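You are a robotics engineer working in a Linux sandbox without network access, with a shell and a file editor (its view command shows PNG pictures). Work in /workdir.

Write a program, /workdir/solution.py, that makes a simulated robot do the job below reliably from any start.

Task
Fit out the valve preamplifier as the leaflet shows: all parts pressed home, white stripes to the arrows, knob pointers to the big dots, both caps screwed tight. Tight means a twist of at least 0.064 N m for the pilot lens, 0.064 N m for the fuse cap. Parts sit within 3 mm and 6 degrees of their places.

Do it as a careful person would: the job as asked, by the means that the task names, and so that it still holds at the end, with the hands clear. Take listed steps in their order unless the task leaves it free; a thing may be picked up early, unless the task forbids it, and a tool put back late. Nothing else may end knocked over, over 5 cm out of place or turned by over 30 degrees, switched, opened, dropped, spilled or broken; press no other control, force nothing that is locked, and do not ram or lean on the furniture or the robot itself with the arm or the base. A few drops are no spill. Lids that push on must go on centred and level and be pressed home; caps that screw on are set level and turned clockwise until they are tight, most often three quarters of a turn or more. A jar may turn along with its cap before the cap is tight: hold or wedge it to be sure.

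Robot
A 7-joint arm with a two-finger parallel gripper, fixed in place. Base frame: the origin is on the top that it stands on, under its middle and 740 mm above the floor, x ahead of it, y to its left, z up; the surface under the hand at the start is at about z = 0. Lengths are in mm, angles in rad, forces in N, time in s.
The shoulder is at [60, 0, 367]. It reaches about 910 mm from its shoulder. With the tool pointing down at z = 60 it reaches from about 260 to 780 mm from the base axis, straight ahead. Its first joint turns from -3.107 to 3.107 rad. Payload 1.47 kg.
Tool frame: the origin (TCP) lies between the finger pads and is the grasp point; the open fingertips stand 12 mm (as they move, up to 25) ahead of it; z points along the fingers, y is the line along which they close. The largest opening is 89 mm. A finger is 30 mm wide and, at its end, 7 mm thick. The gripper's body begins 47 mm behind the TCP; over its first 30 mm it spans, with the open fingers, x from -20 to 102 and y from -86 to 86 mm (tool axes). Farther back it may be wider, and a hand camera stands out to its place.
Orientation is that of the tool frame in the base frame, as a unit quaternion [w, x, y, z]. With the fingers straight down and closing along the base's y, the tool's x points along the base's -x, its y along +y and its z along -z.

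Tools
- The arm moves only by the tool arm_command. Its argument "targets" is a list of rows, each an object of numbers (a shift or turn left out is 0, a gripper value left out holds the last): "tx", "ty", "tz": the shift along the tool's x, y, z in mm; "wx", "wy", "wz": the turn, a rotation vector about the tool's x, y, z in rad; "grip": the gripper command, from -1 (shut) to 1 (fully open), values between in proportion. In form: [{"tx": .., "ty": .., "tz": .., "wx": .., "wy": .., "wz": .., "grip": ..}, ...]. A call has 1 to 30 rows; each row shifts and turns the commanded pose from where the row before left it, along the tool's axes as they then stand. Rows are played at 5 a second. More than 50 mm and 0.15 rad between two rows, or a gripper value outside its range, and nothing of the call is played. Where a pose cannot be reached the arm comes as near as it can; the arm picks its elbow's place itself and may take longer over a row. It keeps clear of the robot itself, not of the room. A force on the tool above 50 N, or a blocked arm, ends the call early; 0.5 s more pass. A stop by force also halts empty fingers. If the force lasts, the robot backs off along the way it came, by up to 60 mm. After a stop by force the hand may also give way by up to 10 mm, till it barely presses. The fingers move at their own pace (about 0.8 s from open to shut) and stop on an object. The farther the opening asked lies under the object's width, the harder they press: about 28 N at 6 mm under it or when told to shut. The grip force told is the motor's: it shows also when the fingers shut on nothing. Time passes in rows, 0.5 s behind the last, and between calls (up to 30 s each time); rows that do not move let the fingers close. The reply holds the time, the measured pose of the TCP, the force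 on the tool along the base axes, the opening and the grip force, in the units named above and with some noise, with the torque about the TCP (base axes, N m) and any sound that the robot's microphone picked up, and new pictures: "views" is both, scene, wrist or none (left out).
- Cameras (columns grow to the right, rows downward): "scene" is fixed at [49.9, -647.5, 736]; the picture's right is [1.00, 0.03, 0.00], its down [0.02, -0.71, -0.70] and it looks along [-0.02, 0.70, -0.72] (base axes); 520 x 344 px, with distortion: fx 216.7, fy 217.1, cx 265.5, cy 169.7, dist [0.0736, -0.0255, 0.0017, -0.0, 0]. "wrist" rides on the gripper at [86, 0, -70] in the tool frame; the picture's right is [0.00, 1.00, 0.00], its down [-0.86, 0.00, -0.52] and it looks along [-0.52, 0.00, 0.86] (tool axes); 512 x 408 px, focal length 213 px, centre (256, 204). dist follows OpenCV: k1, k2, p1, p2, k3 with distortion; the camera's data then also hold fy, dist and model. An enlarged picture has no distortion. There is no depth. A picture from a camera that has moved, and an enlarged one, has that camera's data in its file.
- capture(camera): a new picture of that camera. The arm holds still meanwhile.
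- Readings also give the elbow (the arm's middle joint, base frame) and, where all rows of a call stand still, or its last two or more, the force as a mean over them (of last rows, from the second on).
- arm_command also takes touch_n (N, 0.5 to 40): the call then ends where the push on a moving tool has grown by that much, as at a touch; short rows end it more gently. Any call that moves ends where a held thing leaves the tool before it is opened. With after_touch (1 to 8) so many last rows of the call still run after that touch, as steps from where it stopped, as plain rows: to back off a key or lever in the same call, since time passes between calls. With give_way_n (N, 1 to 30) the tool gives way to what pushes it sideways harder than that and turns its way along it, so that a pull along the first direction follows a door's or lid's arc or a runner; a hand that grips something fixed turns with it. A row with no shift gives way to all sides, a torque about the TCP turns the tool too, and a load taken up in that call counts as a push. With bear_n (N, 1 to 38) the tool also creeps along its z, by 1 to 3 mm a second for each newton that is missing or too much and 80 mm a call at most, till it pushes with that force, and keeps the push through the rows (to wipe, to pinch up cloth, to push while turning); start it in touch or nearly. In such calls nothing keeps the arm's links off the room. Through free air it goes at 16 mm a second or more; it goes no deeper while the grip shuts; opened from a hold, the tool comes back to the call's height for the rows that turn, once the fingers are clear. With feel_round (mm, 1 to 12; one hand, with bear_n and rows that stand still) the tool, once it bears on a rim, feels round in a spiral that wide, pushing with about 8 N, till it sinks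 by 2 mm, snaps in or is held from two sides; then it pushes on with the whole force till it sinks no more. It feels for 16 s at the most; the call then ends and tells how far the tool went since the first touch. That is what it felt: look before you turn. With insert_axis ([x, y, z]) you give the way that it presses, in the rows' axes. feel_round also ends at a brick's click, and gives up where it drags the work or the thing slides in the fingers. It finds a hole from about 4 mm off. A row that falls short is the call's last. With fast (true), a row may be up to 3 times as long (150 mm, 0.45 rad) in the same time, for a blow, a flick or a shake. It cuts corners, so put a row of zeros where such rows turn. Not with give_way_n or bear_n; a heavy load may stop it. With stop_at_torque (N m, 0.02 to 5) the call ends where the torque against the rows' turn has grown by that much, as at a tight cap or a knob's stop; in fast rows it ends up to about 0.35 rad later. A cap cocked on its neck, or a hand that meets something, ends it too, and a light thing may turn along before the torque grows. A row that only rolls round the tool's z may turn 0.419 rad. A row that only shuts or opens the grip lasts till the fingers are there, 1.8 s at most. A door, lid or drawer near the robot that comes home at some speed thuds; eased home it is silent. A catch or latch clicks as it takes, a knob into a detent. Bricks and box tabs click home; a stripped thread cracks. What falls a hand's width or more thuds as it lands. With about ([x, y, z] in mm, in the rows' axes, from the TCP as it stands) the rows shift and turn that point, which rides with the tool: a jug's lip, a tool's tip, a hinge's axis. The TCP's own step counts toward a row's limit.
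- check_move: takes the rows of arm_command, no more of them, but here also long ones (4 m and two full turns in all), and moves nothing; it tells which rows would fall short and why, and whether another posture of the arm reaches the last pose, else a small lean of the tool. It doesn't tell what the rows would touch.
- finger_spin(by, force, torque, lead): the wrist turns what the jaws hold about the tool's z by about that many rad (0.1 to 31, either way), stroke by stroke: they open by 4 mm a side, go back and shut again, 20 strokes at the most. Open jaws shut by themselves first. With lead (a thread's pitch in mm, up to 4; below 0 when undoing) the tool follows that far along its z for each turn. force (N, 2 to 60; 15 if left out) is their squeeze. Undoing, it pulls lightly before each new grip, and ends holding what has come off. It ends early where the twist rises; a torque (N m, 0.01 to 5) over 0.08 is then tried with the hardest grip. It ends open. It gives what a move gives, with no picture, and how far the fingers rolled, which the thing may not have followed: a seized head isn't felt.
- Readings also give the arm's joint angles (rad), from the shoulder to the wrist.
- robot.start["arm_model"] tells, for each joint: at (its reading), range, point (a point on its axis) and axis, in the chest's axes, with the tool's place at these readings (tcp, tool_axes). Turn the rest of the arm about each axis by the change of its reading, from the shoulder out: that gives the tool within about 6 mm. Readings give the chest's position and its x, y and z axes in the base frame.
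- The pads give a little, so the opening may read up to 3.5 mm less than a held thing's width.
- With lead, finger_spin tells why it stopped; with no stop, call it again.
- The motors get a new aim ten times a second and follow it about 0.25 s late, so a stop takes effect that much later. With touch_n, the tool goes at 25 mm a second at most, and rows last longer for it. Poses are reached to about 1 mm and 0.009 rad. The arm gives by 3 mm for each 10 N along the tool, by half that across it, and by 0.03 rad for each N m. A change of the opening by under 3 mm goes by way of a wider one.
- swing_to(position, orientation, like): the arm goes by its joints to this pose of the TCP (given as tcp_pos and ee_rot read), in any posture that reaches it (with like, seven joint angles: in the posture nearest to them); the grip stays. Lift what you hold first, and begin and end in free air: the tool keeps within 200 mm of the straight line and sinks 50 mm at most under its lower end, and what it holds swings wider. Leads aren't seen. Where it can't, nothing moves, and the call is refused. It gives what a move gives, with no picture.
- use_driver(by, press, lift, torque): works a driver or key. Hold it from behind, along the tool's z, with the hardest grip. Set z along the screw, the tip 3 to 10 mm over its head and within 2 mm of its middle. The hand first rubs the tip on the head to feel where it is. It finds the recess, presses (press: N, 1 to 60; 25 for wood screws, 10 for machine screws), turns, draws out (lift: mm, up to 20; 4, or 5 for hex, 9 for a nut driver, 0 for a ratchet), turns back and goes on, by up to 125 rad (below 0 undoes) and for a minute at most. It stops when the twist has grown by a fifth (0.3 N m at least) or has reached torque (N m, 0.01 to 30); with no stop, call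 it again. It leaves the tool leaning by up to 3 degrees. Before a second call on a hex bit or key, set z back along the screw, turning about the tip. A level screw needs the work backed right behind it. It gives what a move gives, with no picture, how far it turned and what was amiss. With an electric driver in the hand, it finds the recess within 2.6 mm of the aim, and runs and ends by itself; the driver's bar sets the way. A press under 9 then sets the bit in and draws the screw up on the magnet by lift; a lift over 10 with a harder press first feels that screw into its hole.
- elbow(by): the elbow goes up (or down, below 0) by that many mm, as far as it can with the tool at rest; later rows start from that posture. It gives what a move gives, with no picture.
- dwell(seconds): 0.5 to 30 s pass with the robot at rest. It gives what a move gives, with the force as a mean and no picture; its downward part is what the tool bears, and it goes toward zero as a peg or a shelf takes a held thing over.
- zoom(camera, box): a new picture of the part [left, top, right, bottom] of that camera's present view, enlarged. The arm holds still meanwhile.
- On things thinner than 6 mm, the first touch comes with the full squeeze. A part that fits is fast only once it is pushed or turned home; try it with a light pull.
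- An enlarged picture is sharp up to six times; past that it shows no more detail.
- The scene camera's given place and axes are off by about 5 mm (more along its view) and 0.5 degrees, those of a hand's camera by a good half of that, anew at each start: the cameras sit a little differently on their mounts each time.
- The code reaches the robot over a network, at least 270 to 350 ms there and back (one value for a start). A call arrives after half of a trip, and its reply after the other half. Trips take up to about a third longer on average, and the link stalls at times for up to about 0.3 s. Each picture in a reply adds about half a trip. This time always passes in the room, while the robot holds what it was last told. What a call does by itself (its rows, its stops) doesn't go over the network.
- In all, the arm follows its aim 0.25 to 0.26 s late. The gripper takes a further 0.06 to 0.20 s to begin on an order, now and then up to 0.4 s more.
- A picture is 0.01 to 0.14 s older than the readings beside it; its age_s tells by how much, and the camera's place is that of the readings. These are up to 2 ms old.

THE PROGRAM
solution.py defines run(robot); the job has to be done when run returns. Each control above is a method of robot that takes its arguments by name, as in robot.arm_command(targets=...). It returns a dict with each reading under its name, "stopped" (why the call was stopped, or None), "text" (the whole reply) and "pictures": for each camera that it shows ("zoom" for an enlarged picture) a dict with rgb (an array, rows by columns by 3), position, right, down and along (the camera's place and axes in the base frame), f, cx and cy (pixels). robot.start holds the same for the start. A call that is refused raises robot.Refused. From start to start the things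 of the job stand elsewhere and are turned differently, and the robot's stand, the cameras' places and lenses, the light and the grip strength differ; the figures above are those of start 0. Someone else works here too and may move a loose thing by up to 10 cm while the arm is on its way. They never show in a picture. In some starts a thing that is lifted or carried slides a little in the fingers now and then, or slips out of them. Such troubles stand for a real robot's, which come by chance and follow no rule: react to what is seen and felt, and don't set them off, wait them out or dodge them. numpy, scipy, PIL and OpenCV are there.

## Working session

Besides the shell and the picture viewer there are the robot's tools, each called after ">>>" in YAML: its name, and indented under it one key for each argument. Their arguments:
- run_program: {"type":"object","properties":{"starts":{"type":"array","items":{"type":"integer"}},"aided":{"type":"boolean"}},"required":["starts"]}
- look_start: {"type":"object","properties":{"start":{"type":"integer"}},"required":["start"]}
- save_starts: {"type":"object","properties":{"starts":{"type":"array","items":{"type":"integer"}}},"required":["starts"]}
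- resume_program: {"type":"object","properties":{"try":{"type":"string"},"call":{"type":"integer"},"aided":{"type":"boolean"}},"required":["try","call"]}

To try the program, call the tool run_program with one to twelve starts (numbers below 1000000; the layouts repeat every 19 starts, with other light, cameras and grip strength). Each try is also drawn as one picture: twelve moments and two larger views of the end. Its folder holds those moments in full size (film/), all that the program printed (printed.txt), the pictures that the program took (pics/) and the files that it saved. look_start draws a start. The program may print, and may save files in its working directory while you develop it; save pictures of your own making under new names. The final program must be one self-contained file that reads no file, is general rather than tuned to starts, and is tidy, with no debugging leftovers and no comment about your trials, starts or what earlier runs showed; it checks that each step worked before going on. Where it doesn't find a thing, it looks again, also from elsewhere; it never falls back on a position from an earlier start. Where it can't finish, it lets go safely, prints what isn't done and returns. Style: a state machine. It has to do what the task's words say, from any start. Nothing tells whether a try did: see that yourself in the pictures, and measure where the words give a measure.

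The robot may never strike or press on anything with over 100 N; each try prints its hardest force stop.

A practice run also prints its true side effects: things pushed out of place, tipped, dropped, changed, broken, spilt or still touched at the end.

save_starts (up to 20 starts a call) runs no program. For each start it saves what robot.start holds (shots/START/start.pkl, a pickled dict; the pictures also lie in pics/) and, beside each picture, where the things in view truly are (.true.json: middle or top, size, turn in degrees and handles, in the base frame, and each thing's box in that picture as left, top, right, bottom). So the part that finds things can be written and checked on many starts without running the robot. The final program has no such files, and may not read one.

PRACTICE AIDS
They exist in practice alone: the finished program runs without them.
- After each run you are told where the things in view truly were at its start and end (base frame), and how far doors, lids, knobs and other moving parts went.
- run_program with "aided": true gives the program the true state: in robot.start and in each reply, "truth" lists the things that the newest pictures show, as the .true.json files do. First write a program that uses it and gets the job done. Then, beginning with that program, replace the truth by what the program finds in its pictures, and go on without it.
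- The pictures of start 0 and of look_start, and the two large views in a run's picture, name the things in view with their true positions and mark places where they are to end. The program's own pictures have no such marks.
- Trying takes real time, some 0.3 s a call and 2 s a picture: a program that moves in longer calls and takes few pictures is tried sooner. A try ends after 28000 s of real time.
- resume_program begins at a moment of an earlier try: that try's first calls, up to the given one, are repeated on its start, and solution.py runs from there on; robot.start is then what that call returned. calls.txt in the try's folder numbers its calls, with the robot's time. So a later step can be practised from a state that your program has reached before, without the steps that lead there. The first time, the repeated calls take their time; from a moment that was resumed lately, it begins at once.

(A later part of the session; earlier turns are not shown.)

```bash
cd /workdir; cat src/30_parts.py src/35_finding.py src/65_eye.py
```

```text
# --------------------------------------------------------------------- parts

class Shape:
    """A body of revolution round z, with its foot at z = 0.

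    outline lists (radius, height) from foot to top, creases the sharp rings, paints the stretches of
    surface (from, to, paint). waists are where the fingers may hold it (radius, from, to); mark is the
    course of its white line (from, to, width); core is what blocks the view where the outline is glass.
    """

    def __init__(self, outline, creases, paints, waists, mark=None, core=None):
        self.outline = np.array(outline, float)
        self.creases, self.paints, self.waists, self.mark = creases, paints, waists, mark
        self.radius, self.height = self.outline.max(0)
        self.has_pins = outline[0][1] > 0
        radii, heights = np.array(core or outline, float).T
        self.core = heights + 1e-4 * np.arange(len(heights)), radii
        self.stencils = {}

    def skin(self):
        """Points all over it."""
        outline = np.r_[[(0, 0), (9.7, 1), (9.7, 13.5)], self.outline[1:]] if self.has_pins else self.outline
        rings = np.concatenate([np.linspace(a, b, int(norm(b - a) / 4) + 2) for a, b in zip(outline, outline[1:])])
        return (rings[:, :1, None] * level(np.arange(12) * np.pi / 6) + rings[:, 1:, None] * Z).reshape(-1, 3)

    def visible(self, points, eye):
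        path = points[:, None] + np.geomspace(0.7, 110, 24)[:, None] * unit(eye - points)[:, None]
        return np.all(norm(path[..., :2]) > np.interp(path[..., 2], *self.core, left=0, right=0) - 0.35, 1)

    def edges(self, eye, spacing=1.6):
        """Points and tangents of the edges that show from this place."""
        off, side = norm(eye[:2]) + 1e-6, heading_of(eye)
        starts, ends = self.outline[:-1], self.outline[1:]
        normals = unit(ends - starts)[:, ::-1] * vec(1, -1)
        found = []

        def facing(normal, radius, height, angles):
            return normal[0] * (off * np.cos(angles) - radius) + normal[1] * (eye[2] - height) > 0

        def ring(radius, height, keep=None):
            angles = np.linspace(-np.pi, np.pi, int(2 * np.pi * radius / spacing) + 4, endpoint=False)
            angles = side + (angles if keep is None else angles[keep(angles)])
            found.append(np.c_[radius * level(angles) + height * Z, level(angles + np.pi / 2)])

        for (radius, height), end, normal in zip(starts, ends, normals):
            cosine = (radius * normal[0] - normal[1] * (eye[2] - height)) / (normal[0] * off + 1e-9)
            if abs(cosine) < 1:
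                count = int(norm(end - (radius, height)) / spacing * off / norm(eye - height * Z)) + 1
                line = (radius, height) + np.outer((np.arange(count) + 0.5) / count, end - (radius, height))
                for way in level(side + np.arccos(cosine) * vec(-1, 1)):
                    tangent = -normal[1] * way + normal[0] * Z
                    found.append(np.c_[np.outer(line[:, 0], way) + np.outer(line[:, 1], Z), np.tile(tangent, (count, 1))])
        for (radius, height), below, above in zip(starts[1:], normals, normals[1:]):
            if (radius, height) not in self.creases:
                ring(radius, height, lambda a: facing(below, radius, height, a) != facing(above, radius, height, a))
        for radius, height in self.creases:
            ring(radius, height)
        found = np.concatenate(found)
        found = found[self.visible(found[:, :3], eye)]
        return found[:, :3], found[:, 3:]

    def patches(self, eye, count):
        """For each paint, points on it that face this place; none where it does not show."""
        shares, angles = (np.arange(160) * 0.618) % 1, np.linspace(0, 2 * np.pi, 160)
        found = []
        for start, end, _ in self.paints:
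            way = np.subtract(end, start)
            radius, height = (start + np.outer(0.15 + 0.7 * shares, way)).T
            points = radius[:, None] * level(angles) + height[:, None] * Z
            normals = unit(way[1] * level(angles) - way[0] * Z)
            points = points[(np.sum(normals * unit(eye - points), 1) > 0.3) & self.visible(points, eye)]
            found.append(points[np.linspace(0, len(points) - 1, count).astype(int)] if len(points) > 12 else None)
        return found

    def halo(self, eye, count):
        """Points that show a little outside its outline."""
        rings = np.concatenate([circle(0, 0, height, radius + 0.1)[:, :3] for radius, height in self.outline])
        frame = Pose(Z * self.height / 2, axes_from(eye - Z * self.height / 2, Z))
        local, distance = frame.into(rings), norm(eye - frame.p)
        flat = local * (distance / (distance - local[:, 2:])) * vec(1, 1, 0)
        ways = level(np.linspace(0, 2 * np.pi, count, endpoint=False))
        return frame.out(flat[np.argmax(ways @ flat.T, 1)] + 5 * ways)

    def stencil(self, slant, distance, count):
        """Edges, halo and paints in fixed numbers, as seen from this angle to the axis; and which paints show."""
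        key = slant, distance, count
        if key not in self.stencils:
            eye = self.height / 2 * Z + distance * vec(np.sin(slant), 0, np.cos(slant))
            points, tangents = self.edges(eye)
            some = np.linspace(0, len(points) - 1, count).astype(int)
            patches = self.patches(eye, count // 6)
            shown = [k for k, patch in enumerate(patches) if patch is not None]
            points = np.concatenate([points[some] + 0.3 * tangents[some], points[some], self.halo(eye, count // 6)]
                                    + [patches[k] for k in shown])
            self.stencils[key] = np.c_[points, np.ones(len(points))].T.astype(np.float32), shown
        return self.stencils[key]


def valve(base, glass, micas, colour):
    foot, top = [(0, 13.5), (base, 13.5), (base, 34)], glass[-1][1]
    straight = [height for radius, height in glass if radius == max(glass)[0]]
    return Shape(foot + glass, foot[1:] + [(11.3, height) for height in micas],
                 [((base, 13.5), (base, 34), colour), ((11, micas[0]), (11, micas[1]), "smoke"), ((11.3, top - 8), (2, top - 2), "smoke")],
                 [(max(glass)[0], *straight), (base, 13.5, 34)], ((base, 15), (base, 32.5), 4.2), foot + [(11, 34), (11, top - 8), (0, top - 2)])


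def transformer(colour):
    return Shape([(0, 13.5), (16, 13.5), (16, 25), (17.4, 25), (17.4, 68.8), (16.2, 70), (0, 70)],
                 [(16, 13.5), (17.4, 25), (17, 69.6)],
                 [((17.4, 25), (17.4, 69), colour), ((16, 70), (0, 70), colour), ((16, 13.5), (16, 25), "black")],
                 [(17.4, 25, 68)], ((17.4, 28), (17.4, 66), 4.2))


def knob(colour, top):
    return Shape([(0, 0), (14.4, 0), (14.4, 1.2), (11, 2.8), (10.6, 19.5), (9.8, 20.3), (0, 20.3)],
                 [(14.4, 1.2), (10.2, 20)],
                 [((14.4, 1.3), (11, 2.9), colour), ((11, 3), (10.6, 19.5), colour), ((9.8, 20.3), (0, 20.3), top)],
                 [(11, 4, 19.5)], ((9.2, 20.3), (3.5, 20.3), 2.0))


SHAPES = {
    "power valve": valve(16, [(15, 34), (18.4, 41), (18.4, 93), (13.5, 102), (7, 105.3), (0, 106)], (41.5, 90), "ebony"),
    "rectifier": valve(15.8, [(14, 34), (14, 83), (12.2, 88), (7, 92), (0, 93)], (41, 77), "red"),
    "pre valve": valve(15.8, [(14, 34), (14, 67), (12.2, 72), (7, 76), (0, 77)], (40.6, 61), "brown"),
    "shield": Shape([(0, 0), (19.7, 0), (19.7, 84.5), (17.7, 86.3), (0, 86.3)], [(19.7, 0), (17.7, 86.3), (7.9, 86.3)],
                    [((19.7, 0), (19.7, 84), "mirror"), ((17.7, 86.3), (7.9, 86.3), "steel"), ((7.9, 86.3), (0, 86.3), "smoke")],
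                    [(19.7, 20, 84)]),
    "input transformer": transformer("green"),
    "output transformer": transformer("blue"),
    "black knob": knob("black", "gloss"),
    "red knob": knob("red", "pink"),
    "bulb": Shape([(0, 0), (4.5, 0), (4.5, 13.5), (5.5, 19), (5.5, 23), (3.6, 26.8), (0, 28)], [(4.5, 0), (4.5, 13.5)],
                  [((4.5, 0), (4.5, 13.5), "brass"), ((5.3, 24), (1.5, 28.4), "cream")], [(5.5, 18, 24)]),
    "fuse": Shape([(0, 0), (3, 0), (3, 32), (0, 32)], [(3, 0), (3, 26), (3, 32)],
                  [((3, 12), (3, 32), "glass")], [(3, 14, 32)]),
    "lens": Shape([(0, 0), (12.6, 0), (12.6, 17.5), (12.2, 17.5), (12.2, 24), (10, 28.3), (5.5, 31.2), (0, 32)],
                  [(12.6, 0), (12.4, 17.5)],
                  [((12.6, 0), (12.6, 17), "mirror"), ((12.2, 18), (12.2, 24), "red"), ((11, 27.8), (3, 32.8), "red")], [(12.4, 2, 24)]),
    "fuse cap": Shape([(0, 0), (11.6, 0), (11.6, 22.8), (10.4, 24), (0, 24)], [(11.6, 0), (10.4, 24)],
                      [((11.6, 0), (11.6, 22), "black"), ((10.4, 24), (0, 24), "gloss")], [(11.5, 2, 23)]),
}


# ------------------------------------------------------------- finding parts

TINT_LOW, TINT_STEP, TINT_COUNT = vec(-1.2, -1.5, -2.8), vec(0.025, 0.025, 0.2), (140, 110, 22)


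@lru_cache(None)
def paint_table():
    """For each tint: how like each paint it is, and last, how like the bench or the blocks."""
    tints = np.float32(TINT_LOW + TINT_STEP * np.indices(TINT_COUNT).reshape(3, -1, 1).transpose(1, 2, 0))
    strange = strangeness(tints)
    layers = [likeness(tints, paint) * (1 if paint in MIRRORS else strange) for paint in PAINTS]
    return np.array([(127 * layer[:, 0]).astype(np.int8) for layer in layers + [np.maximum(1 - strange, likeness(tints, "wood"))]])


class Clues:
    """A picture's edges and tints, in a form against which many guesses are scored quickly."""

    def __init__(self, picture, screens):
        self.picture = picture
        columns, rows = np.meshgrid(*(np.linspace(0, size - 1, int(size) // 3) for size in picture.size))
        depths = first_entry(picture.camera.p, np.stack([columns, rows, 1 + 0 * rows], -1) @ np.linalg.inv(picture.matrix).T, screens)
        depths = cv2.resize(np.minimum(depths + 4, 9999).astype(np.int16), picture.size.astype(int), interpolation=cv2.INTER_NEAREST)
        free, steps = picture.free(), np.round((picture.tints() - TINT_LOW) / TINT_STEP).astype(np.int32)
        self.tints = np.ravel_multi_index(cv2.split(steps), TINT_COUNT, "clip").astype(np.int32).ravel()
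        self.cosine, self.sine = ((127 * layer).astype(np.int8).ravel() for layer in cv2.split(picture.edges(1.7)))
        self.depths = (depths * free).astype(np.int16).ravel()

    def foreign(self):
        """Near 1 where the picture shows neither the bench nor a block."""
        return 1 - paint_table()[-1][self.tints].reshape(self.picture.rgb.shape[:2]) / np.float32(127)

    def tally(self, shape, feet, axes, count, totals):
        """Adds for each guess how well its edges, its halo and each of its paints agree, and how much of each shows."""
        picture, camera, middles = self.picture, self.picture.camera, feet + axes * shape.height / 2
        chosen = np.flatnonzero(picture.inside(picture.project(middles), -10))
        if not len(chosen):
            return
        sights = camera.p - middles[chosen]
        views = 100 * np.round(angle_between(sights, axes[chosen]) / 0.12) + np.round(np.log(norm(sights)) / 0.5)
        lens = np.array([[1, 0, 0.5], [0, 1, 0.5], [0, 0, 1]]) @ picture.matrix
        across = unit(np.cross(axes[chosen], sights))
        frames = np.float32(np.stack([np.cross(across, axes[chosen]), across, axes[chosen], feet[chosen] - camera.p]) @ lens.T)
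        width, height = picture.size.astype(np.int32)
        for view in np.unique(views):
            stencil, shown = shape.stencil(0.12 * (view // 100), np.exp(0.5 * (view % 100)), count)
            layers = np.repeat([-1] + [list(PAINTS).index(shape.paints[k][2]) for k in shown], count // 6)
            starts = np.r_[0, count + np.arange(len(shown) + 1) * (count // 6)]
            sizes, group = np.diff(starts, append=count + len(layers)), np.flatnonzero(views == view)
            for some in np.array_split(group, len(group) // 1500 + 1):
                u, v, depth = frames[:, some].T @ stencil
                u, v = u / depth, v / depth
                du, dv = u[:, :count] - u[:, count:2 * count], v[:, :count] - v[:, count:2 * count]
                index = np.clip(v[:, count:], 0, height - 1).astype(np.int32) * width + np.clip(u[:, count:], 0, width - 1).astype(np.int32)
                rim, seen = index[:, :count], np.float32(depth[:, count:] < self.depths[index])
                agree = (self.cosine[rim] * (dv * dv - du * du) - self.sine[rim] * (2 * du * dv)) / (du * du + dv * dv + 1e-9)
                values = np.c_[agree, paint_table()[layers, self.tints[index[:, count:]]]] * seen / 127
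                sums = np.add.reduceat(np.stack([values, seen], 1), starts, 2) / sizes
                totals[np.ix_(chosen[some], (0, 1), [0, 1] + [k + 2 for k in shown])] += sums * sums[:, 1:, :1]


def agreements(shape, feet, axes, clues, count=36):
    totals = np.zeros((len(feet), 2, 2 + len(shape.paints)), np.float32)
    for one in clues:
        one.tally(shape, feet, axes, count, totals)
    return np.maximum(totals[:, 0], 0) / (totals[:, 1] + 1e-3), totals[:, 1] / (totals[:, 1] + 0.25)


def merits(shape, feet, axes, clues, count=36):
    """How well the pictures bear out these guesses, from 0 to 1."""
    values, seen = agreements(shape, feet, axes, clues, count)
    paints = np.exp((np.sum(seen[:, 2:] * np.log(values[:, 2:] + 0.03), 1) - 0.2) / (seen[:, 2:].sum(1) + 0.1))
    return seen[:, 0] * values[:, 0] * (0.6 + 0.4 * values[:, 1]) * paints ** 0.5


@dataclass(eq=False)
class Part:
    """A part; where it has a stripe or a pointer and that was seen, its x axis points to it."""
    kind: str
    pose: Pose
    merit: float = 0.0
    marked: bool = False
    sure: bool = False
    fallen: bool = False
    moves: int = 0

    @property
    def shape(self):
        return SHAPES[self.kind]

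    @property
    def axis(self):
        return self.pose.R[:, 2]

    @property
    def middle(self):
        return self.pose.out(Z * self.shape.height / 2)

    @property
    def stands(self):
        return self.axis[2] > 0.99

    @property
    def solid(self):
        return Cylinder(self.shape.radius, 0, self.shape.height, self.pose)

    def enters(self, other):
        spine = self.pose.out(np.outer(np.linspace(*self.shape.outline[[0, -1], 1] + vec(3, -3), 9), Z))
        return np.sort(other.solid.distance(spine))[1] < 0.3 * self.shape.radius

    def clashes(self, other):
        return norm(self.pose.p - other.pose.p) < 220 and (self.enters(other) or other.enters(self))

    def turned(self, angle):
        return replace(self, pose=self.pose @ upright(0 * Z, angle))


def polish(part, clues, steps):
    """Moves a guess uphill. One that does not stand may also lean and rise."""
    shape, middle, axis = part.shape, part.middle, part.axis
    sways = [0.0] if abs(axis[2]) > 0.999 else [-1.0, 0, 1]
    moves = np.array(list(product([-1.0, 0, 1], [-1.0, 0, 1], sways, sways, sways)))
    for step in steps:
        axes = unit(axis + moves[:, 3:] @ axes_from(axis, Z)[:, :2].T * 2 * step / shape.height)
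< truncated lines 269-281 >
... zip(*hopeful))
    middles, found = feet + axes * shape.height / 2, []
    while len(found) < count and scores.any():
        best = scores.argmax()
        found.append(polish(Part(kind, Pose(feet[best], axes_from(axes[best], X))), clues, (1.5, 1.5, 0.75)))
        scores[(norm(middles - middles[best]) < 0.8 * shape.radius + 6) & (axes @ axes[best] > 0.5)] = 0
    return found


def refine(part, pictures, screens, reaches=(2.5, 1.5, 0.8, 0.5)):
    """Fits a part to close pictures; gives it anew, and the share of its edges that were met."""
    slack = vec(4, 4, 0.3, 0.003, 0.003, 0) if abs(part.axis[2]) > 0.999 else vec(4, 4, 3, 0.1, 0.1, 0.1)
    pose, share = fit(part.shape.edges, part.pose, pictures, slack, reaches, screens)
    return replace(part, pose=pose), share


def mark_evidence(part, picture, screens, angles):
    """For each angle round a part: how much a picture shows a white line there, and how well it could."""
    part = replace(part, pose=fit(part.shape.edges, part.pose, [picture], vec(1, 1, 1, 0.002, 0.002, 0), (1, 0.6, 0.4), screens)[0])
    start, end, width = part.shape.mark
    radius, height = np.linspace(start, end, 12).T
    ways = level(angles[:, None, None] + np.outer(width / radius, (-0.85, -0.25, 0, 0.25, 0.85)))
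    points = part.pose.out(radius[:, None, None] * ways + height[:, None, None] * Z)
    across, up = unit(np.subtract(end, start))
    normals, eye = (up * level(angles) - across * Z) @ part.pose.R.T, picture.camera.p
    pixels = picture.project(points)
    white = pick(picture.tones(max(0.1 * width * picture.scale(part.middle), 0.5)).min(-1), pixels)
    shown = (pick(picture.free(), pixels).min(-1) > 0.99) & ~hidden(points[:, :, 2], eye, screens)
    contrast = np.where(shown, white[..., 1:4].min(-1) - np.maximum(white[..., 0], white[..., 4]), np.nan)
    contrast = np.take_along_axis(np.sort(contrast, 1), (0.3 * shown.sum(1)).astype(int)[:, None], 1)[:, 0]
    facing = np.sum(normals * unit(eye - points[:, 6, 2]), -1)
    dazzled = np.clip((5.55 - np.median(white[..., [0, 4]], (1, 2))) / 0.4, 0.1, 1)
    return np.nan_to_num(contrast), np.clip((facing - 0.2) / 0.4, 0, 1) * (shown.mean(1) > 0.6) * dazzled


def find_mark(part, pictures, screens):
    """The angle round a part's axis of its stripe or pointer, and how clearly that shows."""
    angles = np.arange(360) * DEG
    contrasts, weights = np.array([mark_evidence(part, picture, screens, angles) for picture in pictures]).transpose(1, 0, 2)
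    score = np.sum(weights * np.sqrt(np.clip(contrasts, 0, 1)), 0) / (weights.sum(0) + 0.3)
    score = ndimage.uniform_filter1d(score, 3, mode="wrap")
    near = (score.argmax() + np.arange(-12, 13)) % 360
    return np.angle(np.sum(np.maximum(score[near] - 0.4 * score.max(), 0) * np.exp(1j * angles[near]))), score.max()


# ------------------------------------------------------------ finding things out

SWEEPS = ([(420, 90, 10, np.linspace(-115, 95, 11)), (330, 270, 0, np.linspace(115, -95, 8))],
          [(420, 270, 10, np.linspace(-95, 115, 11)), (330, 90, 0, np.linspace(95, -115, 8))])
WHOLE_VIEW = (0, 0, 512, 408)
LEAST_MERIT, CLEAR_MARK = 0.11, 0.3
SLIDES = np.array(list(product(range(-6, 15), range(-4, 5), np.arange(-15, 16, 3) * DEG)))


def of_the_bench(pictures):
    return [picture for picture in pictures if strangeness(picture.tints()[::8, ::8]).mean() < 0.95]


def is_real(part, share):
    """Whether enough of its edges were met; the few of a thin part are often met by chance."""
    return share > (0.3 if part.shape.radius > 4 else 0.58)


def with_mark(part, pictures, screens, most=np.pi):
    """The part, turned by so much at most to where these pictures show its mark, and how clearly they do."""
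    angle, clearness = find_mark(part, pictures, screens) if part.shape.mark else (0.0, 1.0)
    return (part.turned(angle), clearness) if clearness > 0.2 and abs(angle) <= most else (part, 0.0)


class Eye:
    """Answers questions about the workplace from pictures."""

    def __init__(self, pilot):
        self.pilot, self.place, self.arm = pilot, pilot.place, pilot.arm
        self.close_pictures = []

    def views(self, point, count, radius, distance, slants, screens=(), earlier=(), side=0 * Z):
        """Pictures of a place from several sides."""
        pictures = list(earlier)
        for _ in range(count):
            picture = self.pilot.view(point, radius, distance, slants, apart_from(pictures, point, side), screens)
            pictures += [picture] * (picture is not None)
        return pictures

    def survey(self):
        """Finds the chassis, the furniture and the parts, and how the camera sits; tells whether the chassis is there."""
        place, pictures = self.place, []
        for rounds in SWEEPS:
            pictures += self.pilot.sweep(rounds)
            chassis = Fixture(CHASSIS_MARKS, chassis_solids, Pose())
            chassis = chassis.spotted(pictures, Chart(SHOULDER + X * 100, 800, 5.0), np.arange(0, 360, 4) * DEG)
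            if calibrate(chassis, pictures):
                break
        else:
            return False
        place.chassis, place.chassis_home = chassis, chassis.pose
        measure_bench_tint(pictures, chassis.pose)
        pictures = of_the_bench(pictures)
        place.take_stock(pictures)
        place.guesses = place.search(pictures, list(SHAPES), chassis.pose.p, 650)
        middle, close = chassis.pose.out(Z * 60), []
        for distance in (330, 200, 260, 200, 330, 220):
            close = self.views(middle, 1, 120 + distance / 4, distance, (0.35, 0.7), earlier=close)
        calibrate(chassis, close + pictures)
        print("survey", place.chassis.pose.p.round(1), "%.1f" % (heading_of(place.chassis.pose.R[:, 0]) / DEG), len(place.loose()), self.pilot.lens.error.round(3))  # DEBUG
        LOG.append(("world", world_of(place), self.pilot.lens))  # DEBUG
        return True

    def identify(self, guess, pictures, screens):
        """The part that close pictures show at the place of a guess; None if they show none."""
        kinds, clues = list(filter(self.place.missing, SHAPES)), [Clues(picture.reduced(guess.middle, 1.3), []) for picture in pictures]
        found = self.place.search(pictures, kinds, guess.middle, 22, guess.fallen, 1) + [polish(guess, clues, (3, 1.5, 0.75))]
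        found = sorted((part for part in found if part.merit > LEAST_MERIT), key=lambda part: -part.merit)[:4]
        fits = [refine(part, pictures, screens) for part in found]
        print(" identify", guess.kind, guess.middle.round(), "%.2f:" % guess.merit, [(part.kind, "%.2f" % part.merit, "%.2f" % share) for part, share in fits])  # DEBUG
        return max((fit for fit in fits if is_real(*fit)), key=lambda fit: fit[0].merit * fit[1], default=[None])[0]

    def study(self, guess):
        """What really is at the place of a guess, seen from close by, with its mark if that shows; None if nothing is."""
        screens, radius = self.place.screens(guess), 45 + 0.4 * guess.shape.height
        slants = (0.6, 0.85) if guess.shape.has_pins and guess.stands else (0.45, 0.7)
        pictures = self.views(guess.middle, 2, radius, 230, slants, screens)
        part = self.identify(guess, pictures, screens) if pictures else None
        if part is None:
            LOG.append(("nothing", guess, pictures, TRUTH[0]))  # DEBUG
            return None
        for more in (0, 1, 1, 1):
            pictures = self.views(part.middle, more, radius, 230, slants, screens, pictures)
            part, clearness = with_mark(refine(part, pictures, screens)[0], pictures, screens)
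            if clearness > CLEAR_MARK:
                break
        self.close_pictures = pictures
        print(" study", part.kind, part.middle.round(1), part.axis.round(2), "mark %.2f views %d" % (clearness, len(pictures)), off_truth(part))  # DEBUG
        return replace(part, marked=bool(clearness), sure=True, fallen=guess.fallen, moves=guess.moves)

    def seek(self, kind, point, radius):
        """Looks round a place for a part that has been moved or has fallen."""
        point, block = vec(point[0], point[1], 20), self.place.block_for(kind)
        if block and block.solids[0].distance(point) < 30:
            self.find_again(block)
        pictures = self.views(point, 3, radius + 40, 330, (0.25, 0.5), self.place.furniture())
        self.add_guesses(pictures, kind, point, radius)

    def seek_everywhere(self, kind, rounds):
        self.pilot.travel(sweep_pose(*rounds[0][:3], rounds[0][3][0]), FULL_OPENING)
        self.add_guesses(of_the_bench(self.pilot.sweep(rounds)), kind, self.place.chassis.pose.p, 700)

    def add_guesses(self, pictures, kind, point, radius):
        known = [part for part in self.place.loose() if part.sure]
        found = self.place.search(pictures, [kind], point, radius, fallen=True) if pictures else []
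        print(" seek", kind, point.round(), radius, [(part.middle.round().tolist(), round(float(part.merit), 2)) for part in sorted(found, key=lambda part: -part.merit)[:4]])  # DEBUG
        self.place.guesses += [replace(part, fallen=True) for part in found if part.merit > 0.07 and not any(map(part.clashes, known))]

    def still_there(self, part):
        """The part as a last picture from above it shows it; None if it is not as it was."""
        picture, screens = self.pilot.picture_of(part.middle, 25 + 0.5 * part.shape.height), self.place.screens(part)
        alone, share = refine(part, [picture], screens)
        turned, clearness = with_mark(alone, [picture], screens)
        LOG.append(("hover", part, self.close_pictures + [picture], TRUTH[0]))  # DEBUG
        print(" still there: share %.2f moved" % share, (alone.middle - part.middle).round(1), "mark %.1f %.2f" % (turned.pose.gap(alone.pose)[1] / DEG, clearness))  # DEBUG
        if share < 0.3 or norm(alone.middle - part.middle) > 3.5 or (clearness > 0.45 and turned.pose.gap(alone.pose)[1] > 15 * DEG):
            return None
        pictures = self.close_pictures + [picture]
        return with_mark(refine(part, pictures, screens, (1, 0.5))[0], pictures, screens, 10 * DEG)[0]

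    def stayed(self, fixture, load):
        """Whether a picture from where the hand is shows a fixture at its known place."""
        picture, below = self.pilot.picture(WHOLE_VIEW), fixture.pose.into(self.arm.pose.p)
        pose, share = settle(fixture.marks, fixture.pose, [picture], (3, 1.5, 0.8), [load] + self.place.solids())
        print(" fixture %.2f" % share, (pose.out(below) - self.arm.pose.p).round(1), end="")  # DEBUG
        return share > 0.6 and norm(pose.out(below) - self.arm.pose.p) < 1.3

    def find_again(self, fixture):
        """Measures a fixture's place anew; tells whether it was found."""
        middle = fixture.pose.out(Z * fixture.marks[0, 2])
        pictures = self.views(middle, 3, fixture.solids[0].bound + 70, 330, (0.2, 0.45))
        for widely in (False, True):
            seen = fixture.spotted(pictures, Chart(middle, 350, 4.0), np.arange(-60, 61, 3) * DEG) if widely else copy(fixture)
            screens = self.place.fitted_solids(seen.pose) if fixture is self.place.chassis else [part.solid for part in self.place.loose()]
            if seen.refit(pictures, (9, 6, 4, 3, 1.5, 0.8), screens):
                print(" found again", widely, (seen.pose.p - fixture.pose.p).round(1), "%.1f" % (seen.pose.gap(fixture.pose)[1] / DEG))  # DEBUG
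                fixture.pose = seen.pose
                return True
        print(" not found again")  # DEBUG
        return False

    def hand_picture(self, part):
        tool = self.arm.pose
        picture = self.pilot.picture_of(tool.out(part.middle), 20 + 0.55 * part.shape.height)
        picture.told = tool.inverse() @ picture.told
        LOG.append(("hand", part, picture, tool, TRUTH[0]))  # DEBUG
        return picture

    def in_hand(self, part):
        """How a part really sits between the fingers, from how it is thought to; both in the tool's frame."""
        picture, down = self.hand_picture(part), unit(-self.arm.pose.R[2] * vec(1, 0, 1))
        pivot, turns = part.pose.p + part.axis * dot(part.axis, 10 * Z - part.pose.p), turn(np.outer(SLIDES[:, 2], Y))
        feet = pivot + turns @ (part.pose.p - pivot) + SLIDES[:, :2] @ [down, np.cross(down, Y)]
        scores = agreements(part.shape, feet, turns @ part.axis, [Clues(picture.reduced(part.middle, 2.0), [])], 72)[0][:, 0]
        scores = scores * np.exp(-0.15 * norm(SLIDES / vec(14, 4, 0.26)))
        best, slack = scores.argmax(), vec(0.7, 0.1, 0.7, 0.002, 0.015, 0.002)
        pose, share = fit(part.shape.edges, part.pose, [picture], slack, (2, 1, 0.6))
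        print(" in hand: %.2f/%.2f" % (scores[best], scores[norm(SLIDES / vec(1, 1, 0.05)) < 1.5].max()), SLIDES[best].round(2), "share %.2f" % share, end="")  # DEBUG
        if scores[best] > 1.25 * scores[norm(SLIDES / vec(1, 1, 0.05)) < 1.5].max():
            slid, its_share = fit(part.shape.edges, Pose(feet[best], turns[best] @ part.pose.R), [picture], 2 * slack, (2, 1, 0.6))
            print(" SLID? %.2f" % its_share, end="")  # DEBUG
            pose = slid if its_share > share + 0.1 else pose
        seen = replace(part, pose=pose)
        turned, clearness = with_mark(seen, [picture], [], 25 * DEG) if part.shape.has_pins else (seen, 0.0)
        print(" moved", (pose.p - part.pose.p).round(1), "%.1f" % (pose.gap(part.pose)[1] / DEG), "mark %.1f %.2f" % (turned.pose.gap(pose)[1] / DEG, clearness), off_truth(replace(part, pose=self.arm.pose @ (turned if clearness > CLEAR_MARK else seen).pose)))  # DEBUG
        return turned if clearness > CLEAR_MARK else seen

    def inspect(self, seat):
        """The part in a seat, seen from more sides if the first picture leaves doubt; None if it does not show."""
        part = self.place.fitted_part(seat)
        radius, screens = 25 + 0.5 * part.shape.height, self.place.screens(part)
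        slants, side = ((0.6, 0.85), part.pose.R[:, 0]) if part.shape.has_pins else ((0.35, 0.6), 0 * Z)
        pictures = [self.pilot.picture_of(part.middle, radius)]
        for more, reaches in ((0, (2, 1)), (1, (2, 1)), (1, (8, 5, 3, 1.5, 0.8))):
            pictures = self.views(part.middle, more, radius, 230, slants, screens, pictures, side)
            pose, share = fit(part.shape.edges, part.pose, pictures, vec(0.7, 0.7, 6, 0.002, 0.002, 0), reaches, screens)
            seen, clearness = with_mark(replace(part, pose=pose), pictures, screens)
            shift, twist = part.pose.gap(seen.pose)
            print(" seated: share %.2f" % share, (pose.p - part.pose.p).round(1), "mark %.1f %.2f" % (twist / DEG, clearness), off_truth(part))  # DEBUG
            if share > 0.45 and clearness > CLEAR_MARK and shift < (4.5 if seat.screwed else 2) and twist < 3 * DEG:
                break
        LOG.append(("seated", part, pictures, TRUTH[0]))  # DEBUG
        return replace(seen, marked=bool(clearness > CLEAR_MARK)) if share > 0.35 else None
```

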